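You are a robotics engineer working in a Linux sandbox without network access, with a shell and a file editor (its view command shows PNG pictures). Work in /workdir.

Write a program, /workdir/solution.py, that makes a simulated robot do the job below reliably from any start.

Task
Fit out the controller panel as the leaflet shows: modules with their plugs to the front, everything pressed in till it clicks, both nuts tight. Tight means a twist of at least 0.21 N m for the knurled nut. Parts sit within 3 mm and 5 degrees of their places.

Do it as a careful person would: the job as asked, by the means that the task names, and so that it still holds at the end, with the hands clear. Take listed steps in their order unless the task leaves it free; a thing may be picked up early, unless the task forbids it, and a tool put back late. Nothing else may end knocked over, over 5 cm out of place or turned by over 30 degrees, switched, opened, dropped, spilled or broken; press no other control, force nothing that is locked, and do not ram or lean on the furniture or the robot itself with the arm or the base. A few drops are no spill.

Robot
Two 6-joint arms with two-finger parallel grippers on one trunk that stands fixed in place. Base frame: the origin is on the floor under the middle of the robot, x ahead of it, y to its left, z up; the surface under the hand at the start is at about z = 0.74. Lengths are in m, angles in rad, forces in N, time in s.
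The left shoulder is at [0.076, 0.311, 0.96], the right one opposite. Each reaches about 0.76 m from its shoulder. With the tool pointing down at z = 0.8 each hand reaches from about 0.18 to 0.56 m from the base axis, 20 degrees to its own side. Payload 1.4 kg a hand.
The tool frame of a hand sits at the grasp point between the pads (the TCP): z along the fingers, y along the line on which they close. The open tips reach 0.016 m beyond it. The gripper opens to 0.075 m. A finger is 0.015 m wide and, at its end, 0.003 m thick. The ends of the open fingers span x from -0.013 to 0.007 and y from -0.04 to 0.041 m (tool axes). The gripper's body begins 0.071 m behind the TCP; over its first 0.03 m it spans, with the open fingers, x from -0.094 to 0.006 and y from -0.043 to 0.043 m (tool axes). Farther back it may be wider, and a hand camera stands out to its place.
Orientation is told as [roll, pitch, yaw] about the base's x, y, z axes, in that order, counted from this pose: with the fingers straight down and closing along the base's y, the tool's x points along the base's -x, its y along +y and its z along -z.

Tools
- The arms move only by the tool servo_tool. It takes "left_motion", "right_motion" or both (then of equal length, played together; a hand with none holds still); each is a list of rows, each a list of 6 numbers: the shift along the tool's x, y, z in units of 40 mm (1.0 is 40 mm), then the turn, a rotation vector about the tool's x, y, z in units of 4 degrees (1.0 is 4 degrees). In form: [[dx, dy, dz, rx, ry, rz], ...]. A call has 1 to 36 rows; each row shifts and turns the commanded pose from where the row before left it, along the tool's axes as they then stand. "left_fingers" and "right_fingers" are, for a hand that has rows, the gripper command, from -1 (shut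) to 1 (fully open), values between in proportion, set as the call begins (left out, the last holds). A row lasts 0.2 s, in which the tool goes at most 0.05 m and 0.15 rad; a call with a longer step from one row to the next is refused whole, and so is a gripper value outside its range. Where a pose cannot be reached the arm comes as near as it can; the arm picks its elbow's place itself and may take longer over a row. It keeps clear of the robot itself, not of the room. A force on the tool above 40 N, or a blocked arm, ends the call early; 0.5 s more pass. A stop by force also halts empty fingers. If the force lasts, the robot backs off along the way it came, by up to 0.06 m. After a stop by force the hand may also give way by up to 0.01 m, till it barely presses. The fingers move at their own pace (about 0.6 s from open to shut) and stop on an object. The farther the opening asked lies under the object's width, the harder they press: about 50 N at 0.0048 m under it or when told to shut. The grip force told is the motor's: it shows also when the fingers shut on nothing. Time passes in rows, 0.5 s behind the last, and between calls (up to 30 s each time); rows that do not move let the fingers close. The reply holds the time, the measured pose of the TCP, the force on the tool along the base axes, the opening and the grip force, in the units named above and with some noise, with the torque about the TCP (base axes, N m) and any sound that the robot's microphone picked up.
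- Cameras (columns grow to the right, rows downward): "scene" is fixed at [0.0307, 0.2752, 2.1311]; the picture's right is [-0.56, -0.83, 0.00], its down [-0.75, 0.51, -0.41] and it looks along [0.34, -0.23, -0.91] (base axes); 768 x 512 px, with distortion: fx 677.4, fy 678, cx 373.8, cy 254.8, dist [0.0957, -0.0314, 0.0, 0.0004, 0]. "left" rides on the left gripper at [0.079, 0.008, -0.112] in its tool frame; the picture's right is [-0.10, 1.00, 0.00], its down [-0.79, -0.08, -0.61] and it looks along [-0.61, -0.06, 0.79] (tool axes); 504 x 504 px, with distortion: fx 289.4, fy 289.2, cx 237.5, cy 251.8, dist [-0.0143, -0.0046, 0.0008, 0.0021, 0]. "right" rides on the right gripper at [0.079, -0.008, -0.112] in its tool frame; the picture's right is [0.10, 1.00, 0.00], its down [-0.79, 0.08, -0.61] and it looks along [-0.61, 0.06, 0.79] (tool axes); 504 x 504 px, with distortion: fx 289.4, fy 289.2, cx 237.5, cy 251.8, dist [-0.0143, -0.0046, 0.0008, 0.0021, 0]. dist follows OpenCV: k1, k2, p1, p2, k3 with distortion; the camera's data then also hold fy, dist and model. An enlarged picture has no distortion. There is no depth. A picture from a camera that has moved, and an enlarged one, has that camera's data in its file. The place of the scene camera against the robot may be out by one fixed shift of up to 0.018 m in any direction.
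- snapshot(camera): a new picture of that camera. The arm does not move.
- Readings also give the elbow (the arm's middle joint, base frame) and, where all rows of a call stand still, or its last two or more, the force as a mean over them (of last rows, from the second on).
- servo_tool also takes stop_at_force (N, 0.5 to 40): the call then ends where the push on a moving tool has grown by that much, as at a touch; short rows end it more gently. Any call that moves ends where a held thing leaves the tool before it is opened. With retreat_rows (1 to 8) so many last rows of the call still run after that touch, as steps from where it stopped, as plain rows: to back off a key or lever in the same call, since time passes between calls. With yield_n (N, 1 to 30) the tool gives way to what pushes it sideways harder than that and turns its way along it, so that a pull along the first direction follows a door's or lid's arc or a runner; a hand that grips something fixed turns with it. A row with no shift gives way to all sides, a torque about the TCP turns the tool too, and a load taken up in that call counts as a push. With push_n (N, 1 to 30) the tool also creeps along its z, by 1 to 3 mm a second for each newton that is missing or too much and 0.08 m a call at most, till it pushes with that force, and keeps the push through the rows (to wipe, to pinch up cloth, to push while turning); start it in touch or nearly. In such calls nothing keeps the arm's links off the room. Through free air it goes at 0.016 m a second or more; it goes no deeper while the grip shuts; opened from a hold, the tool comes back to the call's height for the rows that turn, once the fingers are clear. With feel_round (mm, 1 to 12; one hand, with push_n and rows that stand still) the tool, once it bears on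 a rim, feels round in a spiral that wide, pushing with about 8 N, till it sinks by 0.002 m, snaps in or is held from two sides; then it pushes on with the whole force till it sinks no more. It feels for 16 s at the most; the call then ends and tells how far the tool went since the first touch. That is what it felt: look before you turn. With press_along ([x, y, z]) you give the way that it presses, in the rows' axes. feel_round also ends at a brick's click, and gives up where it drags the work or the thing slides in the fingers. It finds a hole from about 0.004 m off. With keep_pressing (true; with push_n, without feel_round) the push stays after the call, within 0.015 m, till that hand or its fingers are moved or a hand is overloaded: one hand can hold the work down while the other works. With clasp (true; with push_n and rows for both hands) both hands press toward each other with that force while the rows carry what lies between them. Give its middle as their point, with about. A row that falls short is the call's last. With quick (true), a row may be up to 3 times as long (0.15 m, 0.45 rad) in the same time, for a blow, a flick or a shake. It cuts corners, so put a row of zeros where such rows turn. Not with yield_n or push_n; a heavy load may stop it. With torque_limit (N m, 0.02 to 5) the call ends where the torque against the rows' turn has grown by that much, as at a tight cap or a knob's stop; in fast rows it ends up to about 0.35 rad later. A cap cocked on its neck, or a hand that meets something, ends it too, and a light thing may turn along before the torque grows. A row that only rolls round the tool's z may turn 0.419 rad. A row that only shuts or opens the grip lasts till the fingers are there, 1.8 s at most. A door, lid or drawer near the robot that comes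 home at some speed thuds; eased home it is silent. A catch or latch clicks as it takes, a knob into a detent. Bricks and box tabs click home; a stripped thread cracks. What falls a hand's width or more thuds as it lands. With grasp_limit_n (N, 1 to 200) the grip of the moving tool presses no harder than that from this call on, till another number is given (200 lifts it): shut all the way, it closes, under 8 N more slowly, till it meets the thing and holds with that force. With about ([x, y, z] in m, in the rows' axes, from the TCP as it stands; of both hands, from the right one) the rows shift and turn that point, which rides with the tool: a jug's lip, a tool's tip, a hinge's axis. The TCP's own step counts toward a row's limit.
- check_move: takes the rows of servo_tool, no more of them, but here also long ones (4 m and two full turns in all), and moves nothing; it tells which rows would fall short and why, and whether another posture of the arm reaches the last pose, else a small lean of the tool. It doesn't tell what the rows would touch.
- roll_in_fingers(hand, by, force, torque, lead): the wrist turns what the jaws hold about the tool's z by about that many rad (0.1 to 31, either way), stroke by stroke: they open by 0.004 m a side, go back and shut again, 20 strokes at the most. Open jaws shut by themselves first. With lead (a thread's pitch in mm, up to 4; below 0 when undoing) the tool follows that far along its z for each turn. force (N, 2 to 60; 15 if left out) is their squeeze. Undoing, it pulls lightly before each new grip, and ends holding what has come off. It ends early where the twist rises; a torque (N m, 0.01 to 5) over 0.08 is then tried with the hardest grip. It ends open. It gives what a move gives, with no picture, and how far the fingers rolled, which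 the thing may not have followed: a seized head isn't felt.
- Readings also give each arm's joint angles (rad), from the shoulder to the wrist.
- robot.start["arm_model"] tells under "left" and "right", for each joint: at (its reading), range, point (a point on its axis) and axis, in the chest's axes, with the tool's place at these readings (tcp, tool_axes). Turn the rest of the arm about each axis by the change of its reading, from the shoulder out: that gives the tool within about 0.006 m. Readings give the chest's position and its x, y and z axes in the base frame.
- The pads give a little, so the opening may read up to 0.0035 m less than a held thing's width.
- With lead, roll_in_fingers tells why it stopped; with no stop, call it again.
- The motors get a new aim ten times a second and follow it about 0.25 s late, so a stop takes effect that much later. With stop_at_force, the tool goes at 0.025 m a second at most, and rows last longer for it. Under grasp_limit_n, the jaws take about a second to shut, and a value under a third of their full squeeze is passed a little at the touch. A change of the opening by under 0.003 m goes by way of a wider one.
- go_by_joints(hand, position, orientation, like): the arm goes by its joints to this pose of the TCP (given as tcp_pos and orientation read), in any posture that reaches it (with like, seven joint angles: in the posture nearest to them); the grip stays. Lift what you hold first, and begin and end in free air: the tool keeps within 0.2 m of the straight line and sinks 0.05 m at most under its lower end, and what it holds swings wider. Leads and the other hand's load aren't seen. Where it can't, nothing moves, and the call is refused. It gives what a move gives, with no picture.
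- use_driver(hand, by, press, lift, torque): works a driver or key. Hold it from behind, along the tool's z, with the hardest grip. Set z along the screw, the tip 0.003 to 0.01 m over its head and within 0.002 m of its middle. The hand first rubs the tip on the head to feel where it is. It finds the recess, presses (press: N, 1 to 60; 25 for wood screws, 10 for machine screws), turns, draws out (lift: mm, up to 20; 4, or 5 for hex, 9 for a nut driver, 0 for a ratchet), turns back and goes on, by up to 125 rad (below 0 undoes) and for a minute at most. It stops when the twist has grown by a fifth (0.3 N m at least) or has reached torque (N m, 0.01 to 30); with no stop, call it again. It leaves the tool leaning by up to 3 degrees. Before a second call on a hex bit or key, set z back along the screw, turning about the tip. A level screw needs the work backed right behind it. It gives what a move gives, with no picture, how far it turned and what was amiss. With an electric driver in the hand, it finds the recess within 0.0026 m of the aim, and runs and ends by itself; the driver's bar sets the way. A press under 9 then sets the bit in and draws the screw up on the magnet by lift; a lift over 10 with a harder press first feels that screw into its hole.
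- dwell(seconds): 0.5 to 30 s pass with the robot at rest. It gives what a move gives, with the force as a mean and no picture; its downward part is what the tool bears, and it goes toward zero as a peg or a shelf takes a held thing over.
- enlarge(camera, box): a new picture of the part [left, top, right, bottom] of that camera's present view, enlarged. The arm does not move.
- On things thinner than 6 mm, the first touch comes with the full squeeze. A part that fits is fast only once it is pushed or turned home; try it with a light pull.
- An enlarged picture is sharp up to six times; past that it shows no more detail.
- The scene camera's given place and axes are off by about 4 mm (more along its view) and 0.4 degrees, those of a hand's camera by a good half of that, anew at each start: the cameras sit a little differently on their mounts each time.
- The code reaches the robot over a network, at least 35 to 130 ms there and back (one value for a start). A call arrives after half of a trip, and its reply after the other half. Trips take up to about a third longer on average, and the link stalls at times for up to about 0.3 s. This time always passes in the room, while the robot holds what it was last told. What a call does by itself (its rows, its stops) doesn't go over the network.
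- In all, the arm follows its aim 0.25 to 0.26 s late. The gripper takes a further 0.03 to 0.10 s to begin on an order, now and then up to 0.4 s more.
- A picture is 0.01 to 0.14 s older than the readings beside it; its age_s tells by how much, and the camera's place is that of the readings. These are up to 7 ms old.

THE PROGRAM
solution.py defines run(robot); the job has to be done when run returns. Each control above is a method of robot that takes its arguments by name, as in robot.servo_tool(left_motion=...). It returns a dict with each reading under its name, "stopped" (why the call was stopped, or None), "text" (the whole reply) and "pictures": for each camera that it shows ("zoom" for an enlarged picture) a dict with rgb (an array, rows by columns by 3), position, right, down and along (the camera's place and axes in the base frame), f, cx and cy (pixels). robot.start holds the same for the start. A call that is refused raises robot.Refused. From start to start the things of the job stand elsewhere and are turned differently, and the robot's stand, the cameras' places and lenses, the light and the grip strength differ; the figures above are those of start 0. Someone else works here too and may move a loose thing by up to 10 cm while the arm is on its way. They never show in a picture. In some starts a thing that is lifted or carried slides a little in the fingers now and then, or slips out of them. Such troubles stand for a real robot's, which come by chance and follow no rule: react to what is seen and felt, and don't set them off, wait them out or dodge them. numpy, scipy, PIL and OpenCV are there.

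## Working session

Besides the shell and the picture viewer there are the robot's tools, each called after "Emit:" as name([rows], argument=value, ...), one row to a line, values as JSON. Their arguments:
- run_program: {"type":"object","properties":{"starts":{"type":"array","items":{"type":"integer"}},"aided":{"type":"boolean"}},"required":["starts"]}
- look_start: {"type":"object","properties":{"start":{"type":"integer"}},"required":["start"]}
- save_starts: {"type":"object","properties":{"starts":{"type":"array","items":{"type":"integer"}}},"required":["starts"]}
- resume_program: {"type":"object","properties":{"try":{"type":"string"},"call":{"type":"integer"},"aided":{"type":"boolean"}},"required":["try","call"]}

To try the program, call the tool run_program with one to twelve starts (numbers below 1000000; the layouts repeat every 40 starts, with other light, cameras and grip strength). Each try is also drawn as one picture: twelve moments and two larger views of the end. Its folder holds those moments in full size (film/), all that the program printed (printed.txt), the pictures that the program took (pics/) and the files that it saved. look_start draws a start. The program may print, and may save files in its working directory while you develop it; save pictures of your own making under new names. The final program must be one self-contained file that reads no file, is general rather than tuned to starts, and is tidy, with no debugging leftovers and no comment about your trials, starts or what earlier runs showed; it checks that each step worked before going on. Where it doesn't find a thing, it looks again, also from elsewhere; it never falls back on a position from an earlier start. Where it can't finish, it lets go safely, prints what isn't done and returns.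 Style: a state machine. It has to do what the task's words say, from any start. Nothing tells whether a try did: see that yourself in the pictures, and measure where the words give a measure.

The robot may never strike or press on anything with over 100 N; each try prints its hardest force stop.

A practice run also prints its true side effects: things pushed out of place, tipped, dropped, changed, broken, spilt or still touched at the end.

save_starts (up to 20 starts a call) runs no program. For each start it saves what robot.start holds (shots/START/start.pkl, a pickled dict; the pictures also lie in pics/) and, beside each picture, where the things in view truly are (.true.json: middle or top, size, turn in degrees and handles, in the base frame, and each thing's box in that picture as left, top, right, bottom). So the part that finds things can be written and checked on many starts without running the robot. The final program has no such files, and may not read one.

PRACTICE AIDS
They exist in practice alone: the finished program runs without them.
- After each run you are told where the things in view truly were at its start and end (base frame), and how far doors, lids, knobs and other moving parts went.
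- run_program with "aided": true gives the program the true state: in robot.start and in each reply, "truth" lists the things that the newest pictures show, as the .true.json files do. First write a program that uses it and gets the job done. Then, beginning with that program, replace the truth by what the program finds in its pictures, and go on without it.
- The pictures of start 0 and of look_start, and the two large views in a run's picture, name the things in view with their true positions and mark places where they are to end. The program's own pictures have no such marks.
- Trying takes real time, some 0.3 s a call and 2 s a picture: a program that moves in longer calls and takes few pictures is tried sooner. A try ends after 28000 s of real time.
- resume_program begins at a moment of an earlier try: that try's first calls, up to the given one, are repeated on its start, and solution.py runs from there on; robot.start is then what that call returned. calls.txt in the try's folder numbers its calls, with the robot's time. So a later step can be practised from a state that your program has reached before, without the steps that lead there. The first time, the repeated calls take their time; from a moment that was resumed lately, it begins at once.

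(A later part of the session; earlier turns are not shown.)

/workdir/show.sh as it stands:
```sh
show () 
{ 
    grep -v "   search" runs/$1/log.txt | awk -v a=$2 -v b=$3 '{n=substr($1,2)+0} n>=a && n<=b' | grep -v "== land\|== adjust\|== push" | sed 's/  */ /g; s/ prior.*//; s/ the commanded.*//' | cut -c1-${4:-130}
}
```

```bash
cd /workdir; . ./show.sh; show 016_start11 60 300 | grep -v "== choose\|fit#\|== screw\|height\|in place" | head -70 | cut -c1-140; grep -c "height" runs/016_start11/log.txt;  show 016_start13 0 300 | grep -B8 -A8 TROUBLE | cut -c1-140
```

```text
[60 101s] opening 26.5 hold vs plan [-1.7 2.8 1.8 -0.6 -0.5 -1.9]
[60 101s] == carry brass nut
[60 101s] brass nut NONE
[60 101s] == set_down brass nut
[68 116s] == plan brass nut
[68 116s] brass nut left lean 20 from -0 to 0 tip [-4. -0. 2.] skew 0 seat dz 7 cost 0.3
[68 116s] == approach brass nut
[72 128s] == pick brass nut
[78 136s] TROUBLE the part slipped out of the fingers
[78 136s] == recover brass nut
[80 139s] == plan brass nut
[80 139s] brass nut right lean 55 from 16 to 15 tip [4. 1. 2.] skew 0 stand [ 360. -120. 740. 0. 0. 0.] cost 5.7
[80 139s] == approach brass nut
[84 151s] == look_around brass nut
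[86 155s] brass nut None | brass nut None
[86 155s] == find brass nut
[94 161s] brass nut [ 349. -111. 740. 0. 0. 1.] | brass nut None
[94 161s] == tour brass nut
[105 187s] brass nut [ 349. -111. 740. 0. 0. 1.]
[105 187s] == plan brass nut
[105 187s] brass nut left lean 20 from 31 to 30 tip [-4. -2. 2.] skew 0 seat dz 7 cost 0.3
[105 187s] == approach brass nut
[109 199s] == pick brass nut
[116 206s] opening 26.7 hold vs plan [-0.3 0. 1.7 -0. 0.2 -0.9]
[116 206s] == carry brass nut
[116 206s] brass nut left lean 20 to 31 tip [-3. -2. 0.] skew 0 seat dz 7 cost 0.2
[116 206s] == hover brass nut
[122 215s] miss [-0.9 -1.2 1.3 0.1 0. 1.2] F [-4.2 -0.8 7.1]
[124 218s] miss [ 0.3 0.2 -8.4 -0.2 0.1 0.9] F [-2.8 0.2 2.5]
[125 221s] pressed l lean 20 asked 5.0 step [-0. -0. -6.9] got [ 1.9 -2.3 -2.4] moved [ 0.1 0.1 -0.2 -0. -0. 0. ]
[126 221s] read [-0. 0.8 6.7 -0.1 0.3 -0. ]
[126 221s] == let_go brass nut
[129 225s] == reach_nut brass nut
[183 430s] == tighten brass nut
[188 436s] tighten True head [np.float64(62.0), np.float64(61.1), np.float64(60.6), np.float64(60.3), np.float64(60.4)] open [24.8
[190 439s] == fitted brass nut
[190 439s] == plan brass nut
[190 439s] brass nut right lean 55 from 15 to 15 tip [4. 1. 2.] skew 0 stand [ 360. -120. 740. 0. 0. 0.] cost 5.9
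[190 439s] == approach brass nut
[194 449s] == pick brass nut
[201 458s] opening 25.2 hold vs plan [-1.7 -0.4 1.1 0.1 0.3 15. ]
[201 458s] == carry brass nut
[201 458s] brass nut NONE
[201 458s] == set_down brass nut
[209 475s] == plan brass nut
[209 475s] brass nut left lean 25 from -45 to -45 tip [-2. 2. 2.] skew 0 seat dz 7 cost 0.5
[209 475s] == approach brass nut
[213 487s] == pick brass nut
[220 494s] opening 25.2 hold vs plan [-0.7 1. 1.7 0.4 -0.2 45. ]
[220 494s] == carry brass nut
[220 494s] brass nut left lean 25 to -45 tip [-0. 2. 0.] skew 0 seat dz 7 cost 0.2
[220 494s] == hover brass nut
[226 503s] miss [-4.2 -3. 1.5 0.1 0.1 -0.5] F [ 3.8 -1.5 7.4]
[228 506s] miss [-1.4 1.1 1.4 0.3 0.4 -0. ] F [ 4.8 -3. 9.1]
[230 509s] miss [ 0.4 0.7 -8.2 0. 0.5 0.2] F [ 5.8 -4.8 4.1]
[231 512s] pressed l lean 25 asked 5.0 step [-0. -0. -6.9] got [-0.5 0.2 -2.7] moved [ 0.1 -0. -0.8 -0. -0. -0. ]
[232 512s] read [0.7 1.4 6.6 0.4 0.6 0. ]
[232 512s] == let_go brass nut
[235 516s] == reach_nut brass nut
22
[146 202s] in place [ 1.6 -0.3 5.7 6.1 0. 0. ]
[146 202s] read [ 0.9 2.8 4.2 6. 0.2 -0.5]
[146 202s] == regrip blue module
[150 206s] fit#74 blue module 0.66/131 d [ 0.9 -0.6 2.5 -0.2 0.2 0.1]
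[152 208s] fit#75 blue module 0.66/130 d [-0. -0.4 -0.5 -0.3 -0.1 -0.1]
[154 211s] fit#76 blue module 0.66/124 d [ 2.8 0.8 0.3 -0.5 0.9 -0. ]
[156 213s] fit#77 blue module 0.30/30 d [-0. -0.2 -0. 0.2 0. -0.1]
[158 216s] >> servo_tool None left hand out of reach, approached as far as the arm can: row 1 (row 1: the arm is stretched; short 
[158 216s] TROUBLE out of reach
[158 216s] == recover blue module
[161 221s] == choose blue module
[161 221s] == plan blue module
[161 221s] blue module right lean 70 from 90 to 90 tip [ 0. 7. 44.] skew 0 seat dz 0 cost 5.3
[161 221s] == approach blue module
[165 233s] fit#78 blue module 0.68/97 d [-0.5 2. -5.1 0.6 0.8 0.4]
[165 233s] == pick blue module
[167 234s] fit#79 blue module 0.80/170 d [0.8 0.6 4.4 0.8 0.2 0.2]
```

```bash
cd /workdir; ls; cp -r src src_016; wc -l src/*; cat src/a_geo.py src/b_vis.py
```

```text
an10.py
an11.py
an12.py
an13.py
an14.py
an15.py
an16.py
an17.py
an18.py
an19.py
an2.py
an20.py
an21.py
an22.py
an23.py
an24.py
an25.py
an3.py
an4.py
an5.py
an6.py
an7.py
an8.py
an9.py
ana1.py
at1.py
at2.py
ba0.py
ba1.py
ba2.py
ba3.py
bal.py
build.py
dev.py
devtail.py
e1.py
e2.py
e3.py
e4.py
ed.py
fake.py
feas.py
fing0.py
fing1.py
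kin.py
lg.sh
lib0.py
lib1.py
mont.py
ov.py
pics
plan.py
plan_f.py
plan_keep.py
plot.py
pm0.py
pm1.py
pm2.py
pm3.py
pw.py
raw.py
runs
sd0.py
sd1.py
sd2.py
seq.py
shots
show.sh
sid.py
sid2.py
solution.py
src
src_011
src_013
src_014
start0
starts.py
sv.py
sv2.py
t1.py
t10.py
t11.py
t12.py
t13.py
t2.py
t3.py
t4.py
t5.py
t6.py
t7.py
t8.py
t9.py
tb.py
v
x1.py
x2.py
x3.py
xcommon.py
   125 src/a_geo.py
   365 src/b_vis.py
   232 src/c_parts.py
   284 src/d_arm.py
   312 src/e_hand.py
   182 src/f_find.py
   321 src/g_plan.py
   650 src/h_job.py
  2471 total
import collections
import contextlib
import dataclasses
import functools
import itertools

import cv2
import numpy as np
from scipy import ndimage
from scipy.spatial import ConvexHull
from scipy.spatial.transform import Rotation

MM = 1e-3
DEG = np.pi / 180
TABLE_Z = 0.74
UP = np.array([0.0, 0.0, 1.0])
TOOL_DOWN = np.diag([-1.0, 1.0, -1.0])
HANDS = ("left", "right")


# ---------------------------------------------------------------- poses

def unit(v):
    v = np.asarray(v, float)
    return v / np.maximum(np.linalg.norm(v, axis=-1, keepdims=True), 1e-12)


def turn(rotvec):
    return cv2.Rodrigues(np.asarray(rotvec, float))[0]


def turn_of(R):
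    return Rotation.from_matrix(R).as_rotvec()


def turned_about(axis, angle, v):
    angle = np.asarray(angle)[..., None]
    along = (v @ axis)[..., None] * axis
    return along + (v - along) * np.cos(angle) + np.cross(axis, v) * np.sin(angle)


def angle_about(axis, u, v):
    """The turn about the axis that takes u toward v."""
    return np.arctan2(np.cross(u, v) @ axis, (u * v).sum(-1) - (u @ axis) * (v @ axis))


def turn_between(u, v):
    axis = unit(np.cross(u, v))
    return axis * angle_about(axis, u, v)


def frame(p=(0, 0, 0), R=None):
    T = np.eye(4)
    T[:3, 3] = p
    if R is not None:
        T[:3, :3] = R
    return T


def shift(x=0.0, y=0.0, z=0.0):
    """A shift given in millimetres."""
    return frame(np.array([x, y, z]) * MM)


def yawed(angle):
    return frame(R=turn(UP * angle))


def leaning(yaw, lean):
    """Tool turn with the closing line level and the tips leaning away from the camera."""
    return frame(R=turn(UP * yaw) @ turn([0, -lean, 0]) @ TOOL_DOWN)


def inv(T):
    return frame(-T[:3, :3].T @ T[:3, 3], T[:3, :3].T)


def apply(T, points):
    return np.asarray(points) @ T[:3, :3].T + T[:3, 3]


def nudged(T, step, pivot=None):
    """T shifted by step[:3] and turned by step[3:] about the pivot (outer axes)."""
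    pivot = T[:3, 3] if pivot is None else pivot
    R = turn(step[3:])
    return frame(pivot + step[:3] + R @ (T[:3, 3] - pivot), R @ T[:3, :3])


def gap(T, goal):
    """The step that nudges T onto the goal."""
    return np.r_[goal[:3, 3] - T[:3, 3], turn_of(goal[:3, :3] @ T[:3, :3].T)]


def gap_at(T, goal, pivot):
    """The step that nudges T onto the goal about a pivot."""
    return np.r_[apply(goal @ inv(T), pivot) - pivot, gap(T, goal)[3:]]


def between(T, goal, share):
    return nudged(T, gap(T, goal) * share)


def raised(T, height):
    return frame(UP * height) @ T


def yaw_of(T):
    return np.arctan2(T[1, 0] - T[0, 1], T[0, 0] + T[1, 1])


def tilt_of(T):
    return np.arccos(np.clip(T[2, 2], -1, 1))


def upward_axis(T):
    axis = np.abs(T[2, :3]).argmax()
    return tuple(np.eye(3)[axis] * np.sign(T[2, axis]))


def wrapped(angle, period=2 * np.pi):
    return (angle + period / 2) % period - period / 2


def ramp(x, low, high):
    return np.clip((x - low) / (high - low), 0, 1)


# ---------------------------------------------------------------- shapes

class Shape:
    """A rigid thing made of convex solids and of outlines on their faces (given in mm)."""

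    def __init__(self):
        self.solids = []
        self.paints = []
        self.edges = []

    def prism(self, outline, z0, z1, colour, radius=0.0, smooth=False, creases=True, flanks=None):
        """An upright prism over a counter-clockwise outline; without a colour it only hides and blocks."""
        flanks = flanks or colour
        outline = np.asarray(outline, float)
        low = np.c_[outline, np.full(len(outline), z0)] * MM
        high = np.c_[outline, np.full(len(outline), z1)] * MM
        along = np.roll(low, -1, 0) - low
        sides = unit(np.c_[along[:, 1], -along[:, 0], along[:, 2]])
        normals = np.vstack([sides, UP, -UP])
        offsets = np.r_[(sides * low).sum(1), z1 * MM, -z0 * MM]
        self.solids.append((normals, offsets, np.vstack([low, high])))
        self.paints.append(colour)
        if colour is not None:
            for i in range(len(outline)):
                j = (i + 1) % len(outline)
                self.edge(high[i], high[j], sides[i], UP, colour, radius, creases)
                self.edge(low[i], low[j], sides[i], -UP, flanks, radius, creases)
                self.edge(low[j], high[j], sides[i], sides[j], flanks,
                          0 if smooth else radius, creases and not smooth)
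        return self

    def box(self, x, y, z, colour, **look):
        return self.prism(rectangle(x, y), z[0], z[1], colour, **look)

    def hull(self, points):
        points = np.asarray(points, float) * MM
        planes = np.unique(ConvexHull(points).equations.round(7), axis=0)
        self.solids.append((planes[:, :3], -planes[:, 3], points))
        self.paints.append(None)
        return self

    def opening(self, outline, z, colour):
        """The rim of a hole in an upward face of the given colour."""
        rim = np.c_[outline, np.full(len(outline), z)] * MM
        for a, b in zip(rim, np.roll(rim, -1, 0)):
            self.edge(b, a, UP, UP, colour, 0, True)
        return self

    def joined(self, other, pose):
        """This shape with another fixed to it."""
        both, R = Shape(), pose[:3, :3]
        both.solids = self.solids + [(normals @ R.T, offsets + normals @ R.T @ pose[:3, 3], apply(pose, corners))
                                     for normals, offsets, corners in other.solids]
        both.paints = self.paints + other.paints
        both.edges = self.edges + [np.r_[apply(pose, row[:3]), apply(pose, row[3:6]), R @ row[6:9], R @ row[9:12],
                                         row[12:]] for row in other.edges]
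        return both

    def edge(self, a, b, face, other_face, colour, radius, crease):
        self.edges.append(np.r_[a, b, face, other_face, colour, radius * MM, crease])

    def table(self):
        return np.array(self.edges, float)

    def corners(self):
        return np.vstack([solid[2] for solid in self.solids])

    def skin(self):
        """Points all over the solids, closer together on the small ones."""
        skin = []
        for _, _, corners in self.solids:
            spacing = np.clip(np.linalg.norm(np.ptp(corners, axis=0)) / 14, 3 * MM, 9 * MM)
            shares = np.array([(i, j, 16 - i - j) for i in range(17) for j in range(17 - i)]) / 16
            points = (shares @ corners[ConvexHull(corners).simplices]).reshape(-1, 3)
            cells = (points / (spacing * np.array([1, 0.5, 1]))).round()
            skin += [corners, points[np.unique(cells, axis=0, return_index=True)[1]]]
        return np.vstack(skin)

    def hides(self, eye, points, slack=0.0):
        """Which of the points lie behind or inside a solid, seen from the eye (own axes)."""
        rays = points - eye
        hidden = np.zeros(len(points), bool)
        for normals, offsets, _ in self.solids:
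            room = offsets + slack - normals @ eye
            rate = rays @ normals.T
            reach = room / np.where(np.abs(rate) < 1e-12, 1e-12, rate)
            enter = np.where(rate < 0, reach, 0).max(1)
            leave = np.where(rate >= 0, reach, 1).min(1)
            hidden |= (enter < leave) & (enter < 1)
        return hidden

    def top_under(self, point):
        """The height of the highest upright solid under or over a point (own axes), or 0."""
        return max([0.0] + [corners[:, 2].max() for normals, offsets, corners in self.solids
                            if (normals[:-2] @ point < offsets[:-2]).all()])


def rectangle(x, y):
    return np.array([[x[0], y[0]], [x[1], y[0]], [x[1], y[1]], [x[0], y[1]]], float)


def polygon(x, y, radius, sides=20, phase=0.0):
    angle = phase + np.arange(sides) * 2 * np.pi / sides
    return np.c_[x + radius * np.cos(angle), y + radius * np.sin(angle)]


def around(middle, half):
    return middle - half, middle + half


# ---------------------------------------------------------------- pictures

class Picture:
    """A camera picture with its lens and its pose; a coarser grain widens the search for edges in it."""

    def __init__(self, shot, pose=None, grain=1.0):
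        self.rgb = np.asarray(shot["rgb"], np.float32)
        self.grain = grain
        axes = np.array([shot["right"], shot["down"], shot["along"]], float).T
        self.pose = frame(shot["position"], Rotation.from_matrix(axes).as_matrix()) if pose is None else pose
        self.focal = np.array([shot["f"], shot.get("fy", shot["f"])], float)
        self.centre = np.array([shot["cx"], shot["cy"]], float)
        self.dist = np.array(shot.get("dist", np.zeros(5)), float)
        self.size = np.array(self.rgb.shape[1::-1])

    @property
    def eye(self):
        return self.pose[:3, 3]

    def project(self, points):
        """Pixels of the points; those behind the camera land far outside."""
        local = (np.asarray(points) - self.eye) @ self.pose[:3, :3]
        xy = local[..., :2] / np.maximum(local[..., 2:], 1e-3)
        x, y = xy[..., 0], xy[..., 1]
        r2 = np.minimum(x * x + y * y, 1.8)
        k1, k2, p1, p2, k3 = self.dist
        gain = 1 + r2 * (k1 + r2 * (k2 + r2 * k3))
        x0, y0 = np.clip(x, -1.3, 1.3), np.clip(y, -1.3, 1.3)
        bent = np.stack([x * gain + 2 * p1 * x0 * y0 + p2 * (r2 + 2 * x0 * x0),
                         y * gain + 2 * p2 * x0 * y0 + p1 * (r2 + 2 * y0 * y0)], -1)
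        return np.where(local[..., 2:] > 0.01, bent * self.focal + self.centre, -1e4)

    def rays(self, pixels):
        matrix = np.array([[self.focal[0], 0, self.centre[0]], [0, self.focal[1], self.centre[1]], [0, 0, 1]])
        xy = cv2.undistortPoints(np.asarray(pixels, float).reshape(-1, 1, 2), matrix, self.dist)[:, 0]
        return unit(np.c_[xy, np.ones(len(xy))] @ self.pose[:3, :3].T)

    def inside(self, pixels, margin=3):
        return ((pixels > margin) & (pixels < self.size - 1 - margin)).all(-1)

    def sample(self, pixels, image=None):
        flat = np.asarray(pixels, np.float32).reshape(-1, 2)
        count = len(flat)
        flat = np.vstack([flat, np.zeros((-count % 1024 or (count == 0) * 1024, 2), np.float32)])
        image = self.rgb if image is None else image
        out = cv2.remap(image, flat.reshape(-1, 1024, 2), None, cv2.INTER_LINEAR, borderMode=cv2.BORDER_REPLICATE)
        return out.reshape((-1,) + image.shape[2:])[:count].reshape(np.shape(pixels)[:-1] + image.shape[2:])


def likeness(seen, colour):
    """How well (0 to 1) a seen colour fits a paint under unknown shading.
    A mirror may show any colour, and brass may glare white."""
    colour = np.asarray(colour, np.float32)
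    shade = np.clip((seen * colour).sum(-1) / ((colour * colour).sum(-1) + 1), 0.3, 1.45)
    miss = np.linalg.norm(seen - shade[..., None] * colour, axis=-1)
    fit = np.where(colour.any(-1), 1 / (1 + (miss / (14 + 0.17 * np.linalg.norm(seen, axis=-1))) ** 4), 0.7)
    return np.maximum(fit, ramp(seen[..., :2].min(-1), 180, 225) * (colour == PAINT["brass"]).all(-1))


class Outline:
    """Points along those edges of a shape that a picture should show."""

    def __init__(self, picture, shape, pose, others=(), spacing=7.0, limit=700):
        self.picture = picture
        table = shape.table
        eye = apply(inv(pose), picture.eye)
        sight = unit(eye - (table[:, :3] + table[:, 3:6]) / 2)
        facing = np.c_[(table[:, 6:9] * sight).sum(1), (table[:, 9:12] * sight).sum(1)]
        rim = (facing.max(1) > 0) & (facing.min(1) <= 0)
        crease = (facing.min(1) > 0.08) & (table[:, 16] > 0)
        ends = picture.project(apply(pose, table[:, :6].reshape(-1, 2, 3)))
        length = np.minimum(np.linalg.norm(ends[:, 1] - ends[:, 0], axis=1), 1500)
        counts = np.where(rim | crease, np.maximum(np.round(length / spacing - 0.3), length > 2.5), 0).astype(int)
        edge = np.repeat(np.arange(len(table)), counts)
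        share = (np.arange(len(edge)) - np.repeat(np.cumsum(counts) - counts, counts) + 0.7) / (counts[edge] + 0.4)
        points = self.points_on(table, edge, share, rim[edge], eye)
        keep = np.flatnonzero(picture.inside(picture.project(apply(pose, points)), 4))
        keep = keep[np.linspace(0, len(keep) - 1, min(len(keep), 2 * limit)).astype(int)]
        near = points[keep] + unit(eye - points[keep]) * (0.4 * MM + 3 * table[edge[keep], 15:16])
        shown = ~shape.hides(eye, near, -0.05 * MM)
        for other, other_pose, slack in others:
            back = inv(other_pose)
            shown &= ~other.hides(apply(back, picture.eye), apply(back @ pose, near), slack)
        keep = keep[shown]
        keep = keep[np.linspace(0, len(keep) - 1, min(len(keep), limit)).astype(int)]
        self.edge, self.share, self.rim, self.points = edge[keep], share[keep], rim[edge[keep]], points[keep]
        row = table[self.edge]
        self.colour = row[:, 12:15]
        self.trust = np.where((self.rim | (row[:, 15] == 0)) & self.colour.any(1), 1.0, 0.4)
        self.span = np.minimum(length[self.edge] / np.maximum(counts[self.edge], 1), spacing)
        along = unit(row[:, 3:6] - row[:, :3])
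        self.pixels = picture.project(apply(pose, self.points))
        self.along = unit(picture.project(apply(pose, self.points + along * 1e-4)) - self.pixels)
        self.normal = self.along[:, ::-1] * [1, -1]
        outward = np.where(self.rim[:, None], row[:, 6:9] + row[:, 9:12], np.cross(along, row[:, 6:9]))
        side = ((picture.project(apply(pose, self.points + outward * 1e-4)) - self.pixels) * self.normal).sum(1)
        self.normal *= np.where(side < 0, -1, 1)[:, None]

    @staticmethod
    def points_on(table, edge, share, rim, eye):
        row = table[edge]
        points = row[:, :3] + (row[:, 3:6] - row[:, :3]) * share[:, None]
        corner = row[:, 6:9] + row[:, 9:12]
        grazed = unit(np.cross(row[:, 3:6] - row[:, :3], points - eye))
        grazed *= np.sign((grazed * corner).sum(1))[:, None]
        return points + row[:, 15:16] * (np.where(rim[:, None], grazed, unit(corner)) - corner)

    def __len__(self):
        return len(self.points)

    def measure(self, reach, blur):
        """Finds up to three colour steps across the outline at each point."""
        steps = np.arange(-reach - 5, reach + 6)
        slide = np.linspace(-0.4, 0.4, 5)[None, :, None] * self.span[:, None, None] * self.along[:, None, :]
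        grid = (self.pixels[:, None, :] + slide)[:, None] + steps[None, :, None, None] * self.normal[:, None, None, :]
        profile = self.picture.sample(grid).mean(2)
        slope = np.linalg.norm(ndimage.gaussian_filter1d(profile, blur, axis=1, order=1), axis=2)
        level = ndimage.gaussian_filter1d(np.linalg.norm(profile, axis=2), 2.5, axis=1)
        contrast = slope / (level + 90)
        strength = contrast ** 2 / (contrast ** 2 + 0.012 ** 2) * (0.55 + np.minimum(contrast / 0.2, 0.45))
        strength *= np.roll(likeness(profile, self.colour[:, None, :]), 3, axis=1)
        peak = (slope >= np.roll(slope, 1, 1)) & (slope > np.roll(slope, -1, 1)) & (np.abs(steps) <= reach)
        strength *= peak & self.picture.inside(grid[:, :, 2], 1)
        best = np.argsort(-strength, axis=1)[:, :3].clip(1, len(steps) - 2)
        before, at, after = (np.take_along_axis(slope, best + k, 1) for k in (-1, 0, 1))
        fine = np.clip(0.5 * (before - after) / np.minimum(before - 2 * at + after, -1e-6), -0.5, 0.5)
        self.offsets = steps[best] + fine
        self.strength = np.take_along_axis(strength, best, 1)

    def match(self, pose, width):
        """Each point's miss (px) to its likeliest colour step, and that step's weight."""
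        moved = ((self.picture.project(apply(pose, self.points)) - self.pixels) * self.normal).sum(1)
        miss = self.offsets - moved[:, None]
        weight = self.strength / (1 + (miss / width) ** 2) ** 2
        best = weight.argmax(1)[:, None]
        return np.take_along_axis(miss, best, 1)[:, 0], np.take_along_axis(weight, best, 1)[:, 0]

    def slopes(self, pose, pivot):
        """How each point moves across the outline (px) as the pose is nudged."""
        points = apply(pose, self.points)
        here = self.picture.project(points)
        by_shift = np.stack([((self.picture.project(points + d) - here) * self.normal).sum(1)
                             for d in np.eye(3) * 1e-5], 1) / 1e-5
        return np.c_[by_shift, np.cross(points - pivot, by_shift)]


class Fit:
    """A pose found in pictures: with the share of its outline that was met, and its uncertainty."""

    def __init__(self, pose, score=0.0, count=0, doubt=None):
        self.pose, self.score, self.count, self.doubt = pose, score, count, doubt


def doubt_of(shifts, turns, axes=None):
    """The covariance of a pose that is good to so many mm and degrees along the given axes."""
    sigma = np.r_[np.broadcast_to(shifts, 3) * MM, np.broadcast_to(turns, 3) * DEG]
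    both = np.kron(np.eye(2), np.eye(3) if axes is None else axes)
    return both @ np.diag(sigma ** 2) @ both.T


def fit_pose(pictures, shape, start, doubt, others=(), reaches=(10, 5, 3), guess=None, pivot=None):
    """Draws a shape's edges onto the colour steps of the pictures, held near a guess with this doubt."""
    prior = np.linalg.inv(doubt)
    guess = start if guess is None else guess
    anchor = np.zeros(3) if pivot is None else apply(inv(guess), pivot)
    pose = start
    for reach in reaches:
        outlines = [o for o in (Outline(p, shape, pose, others) for p in pictures) if len(o)]
        if sum(map(len, outlines)) < 12:
            return Fit(pose)
        for outline in outlines:
            outline.measure(round(reach * outline.picture.grain), 1.0 if reach < 8 else 1.3)
        for width in np.geomspace(0.8 * reach, max(1.0, 0.2 * reach), 6):
            centre = apply(pose, anchor)
            away = np.r_[apply(guess, anchor) - centre, gap(pose, guess)[3:]]
            normal, pull = prior.copy(), prior @ away
            for outline in outlines:
                miss, weight = outline.match(pose, width * outline.picture.grain)
                slopes = outline.slopes(pose, centre)
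                weighted = slopes.T * (weight * outline.trust / (1.0 + 0.5 * width ** 2) / outline.picture.grain)
                normal += weighted @ slopes
                pull += weighted @ miss
            pose = nudged(pose, np.linalg.solve(normal, pull), centre)
    met = np.concatenate([np.minimum(o.match(pose, 1.8 * o.picture.grain)[1] / 0.45, 1) * o.trust for o in outlines])
    score = met.sum() / sum(o.trust.sum() for o in outlines)
    return Fit(pose, score, len(met), np.linalg.inv(normal))


def sweep(picture, shape, guesses, doubt, pivot, others=(), keep=3):
    """Slides the guesses across the picture as far as the doubt allows; gives the poses that match best."""
    tried = []
    for guess in guesses:
        outline = Outline(picture, shape, guess, others, limit=200)
        if len(outline) < 12:
            continue
        root = np.linalg.cholesky(doubt)
        points = apply(guess, outline.points)
        moves = np.array([picture.project(apply(nudged(np.eye(4), 0.1 * step, pivot), points)) - outline.pixels
                          for step in root.T]) / 0.1
        drift = moves.mean(1)
        _, sizes, ways = np.linalg.svd((moves - drift[:, None]).reshape(6, -1).T, full_matrices=False)
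        radius = np.clip(3 * np.linalg.norm(drift, 2), 5, 70)
        count = min(3, int(sizes[0] / np.sqrt(len(points)) / max(1.5, radius / 15)))
        for share in np.linspace(-2, 2, 2 * count + 1) if count else [0]:
            step = root @ (share * (ways[0] - np.linalg.pinv(drift.T) @ drift.T @ ways[0]))
            tried.append((nudged(guess, step, pivot), root @ np.linalg.pinv(drift.T), radius))
    if not tried:
        return []
    radius = max(entry[2] for entry in tried)
    scale = max(1.0, radius / 22)
    smooth = cv2.GaussianBlur(picture.rgb, (0, 0), 1.1 * scale)
    level = np.linalg.norm(smooth, axis=2)[..., None] + 90
    dx, dy = (cv2.Sobel(smooth, cv2.CV_32F, *d, scale=scale / 8) / level for d in ((1, 0), (0, 1)))
    tensor = np.dstack([(dx * dx).sum(2), (dx * dy).sum(2), (dy * dy).sum(2)])
    ticks = np.arange(-radius, radius + 0.1, 1.5 * scale)
    slides = np.stack(np.meshgrid(ticks, ticks), -1)
    paints, found = {}, []
    for pose, follow, _ in tried:
        outline = Outline(picture, shape, pose, others, limit=200)
        if len(outline) < 12:
            continue
        spots = outline.pixels + slides[:, :, None, :]
        nx, ny = outline.normal.T
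        t = picture.sample(spots, tensor)
        across = t[..., 0] * nx * nx + 2 * t[..., 1] * nx * ny + t[..., 2] * ny * ny
        vote = np.maximum(3 * across - 2 * (t[..., 0] + t[..., 2]), 0)
        vote = np.sqrt(vote / (vote + 0.035 ** 2)) * picture.inside(spots, 0)
        for colour in np.unique(outline.colour, axis=0):
            if tuple(colour) not in paints:
                paints[tuple(colour)] = likeness(smooth, colour).astype(np.float32)
            own = (outline.colour == colour).all(1)
            inner = spots[:, :, own] - outline.normal[own] * (1.5 + 1.5 * scale)
            vote[:, :, own] *= picture.sample(inner, paints[tuple(colour)])
        score = (vote * outline.trust).sum(2) / (outline.trust.sum() + 8)
        for row, column in np.argwhere((score == ndimage.maximum_filter(score, 7)) & (score > 0.6 * score.max())):
            found.append((score[row, column], nudged(pose, follow @ slides[row, column], pivot)))
    return [pose for _, pose in sorted(found, key=lambda entry: -entry[0])[:keep]]


def find_pose(pictures, shape, guess, doubt, pivot, others=(), good=0.8):
    """Fits a shape at the guess and, unless that is plainly right, wherever else the doubt lets it be."""
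    def merit(fit):
        miss = gap_at(guess, fit.pose, pivot)
        return fit.score - 0.01 * np.clip(miss @ np.linalg.solve(doubt, miss) - 8, 0, 25)

    fits = [fit_pose(pictures, shape, guess, doubt, others, pivot=pivot)]
    if fits[0].score < good:
        fits += [fit_pose(pictures, shape, start, doubt, others, (12, 7, 4, 3), guess, pivot)
                 for start in sweep(pictures[0], shape, [guess], doubt, pivot, others)]
    return max(fits, key=merit)
```

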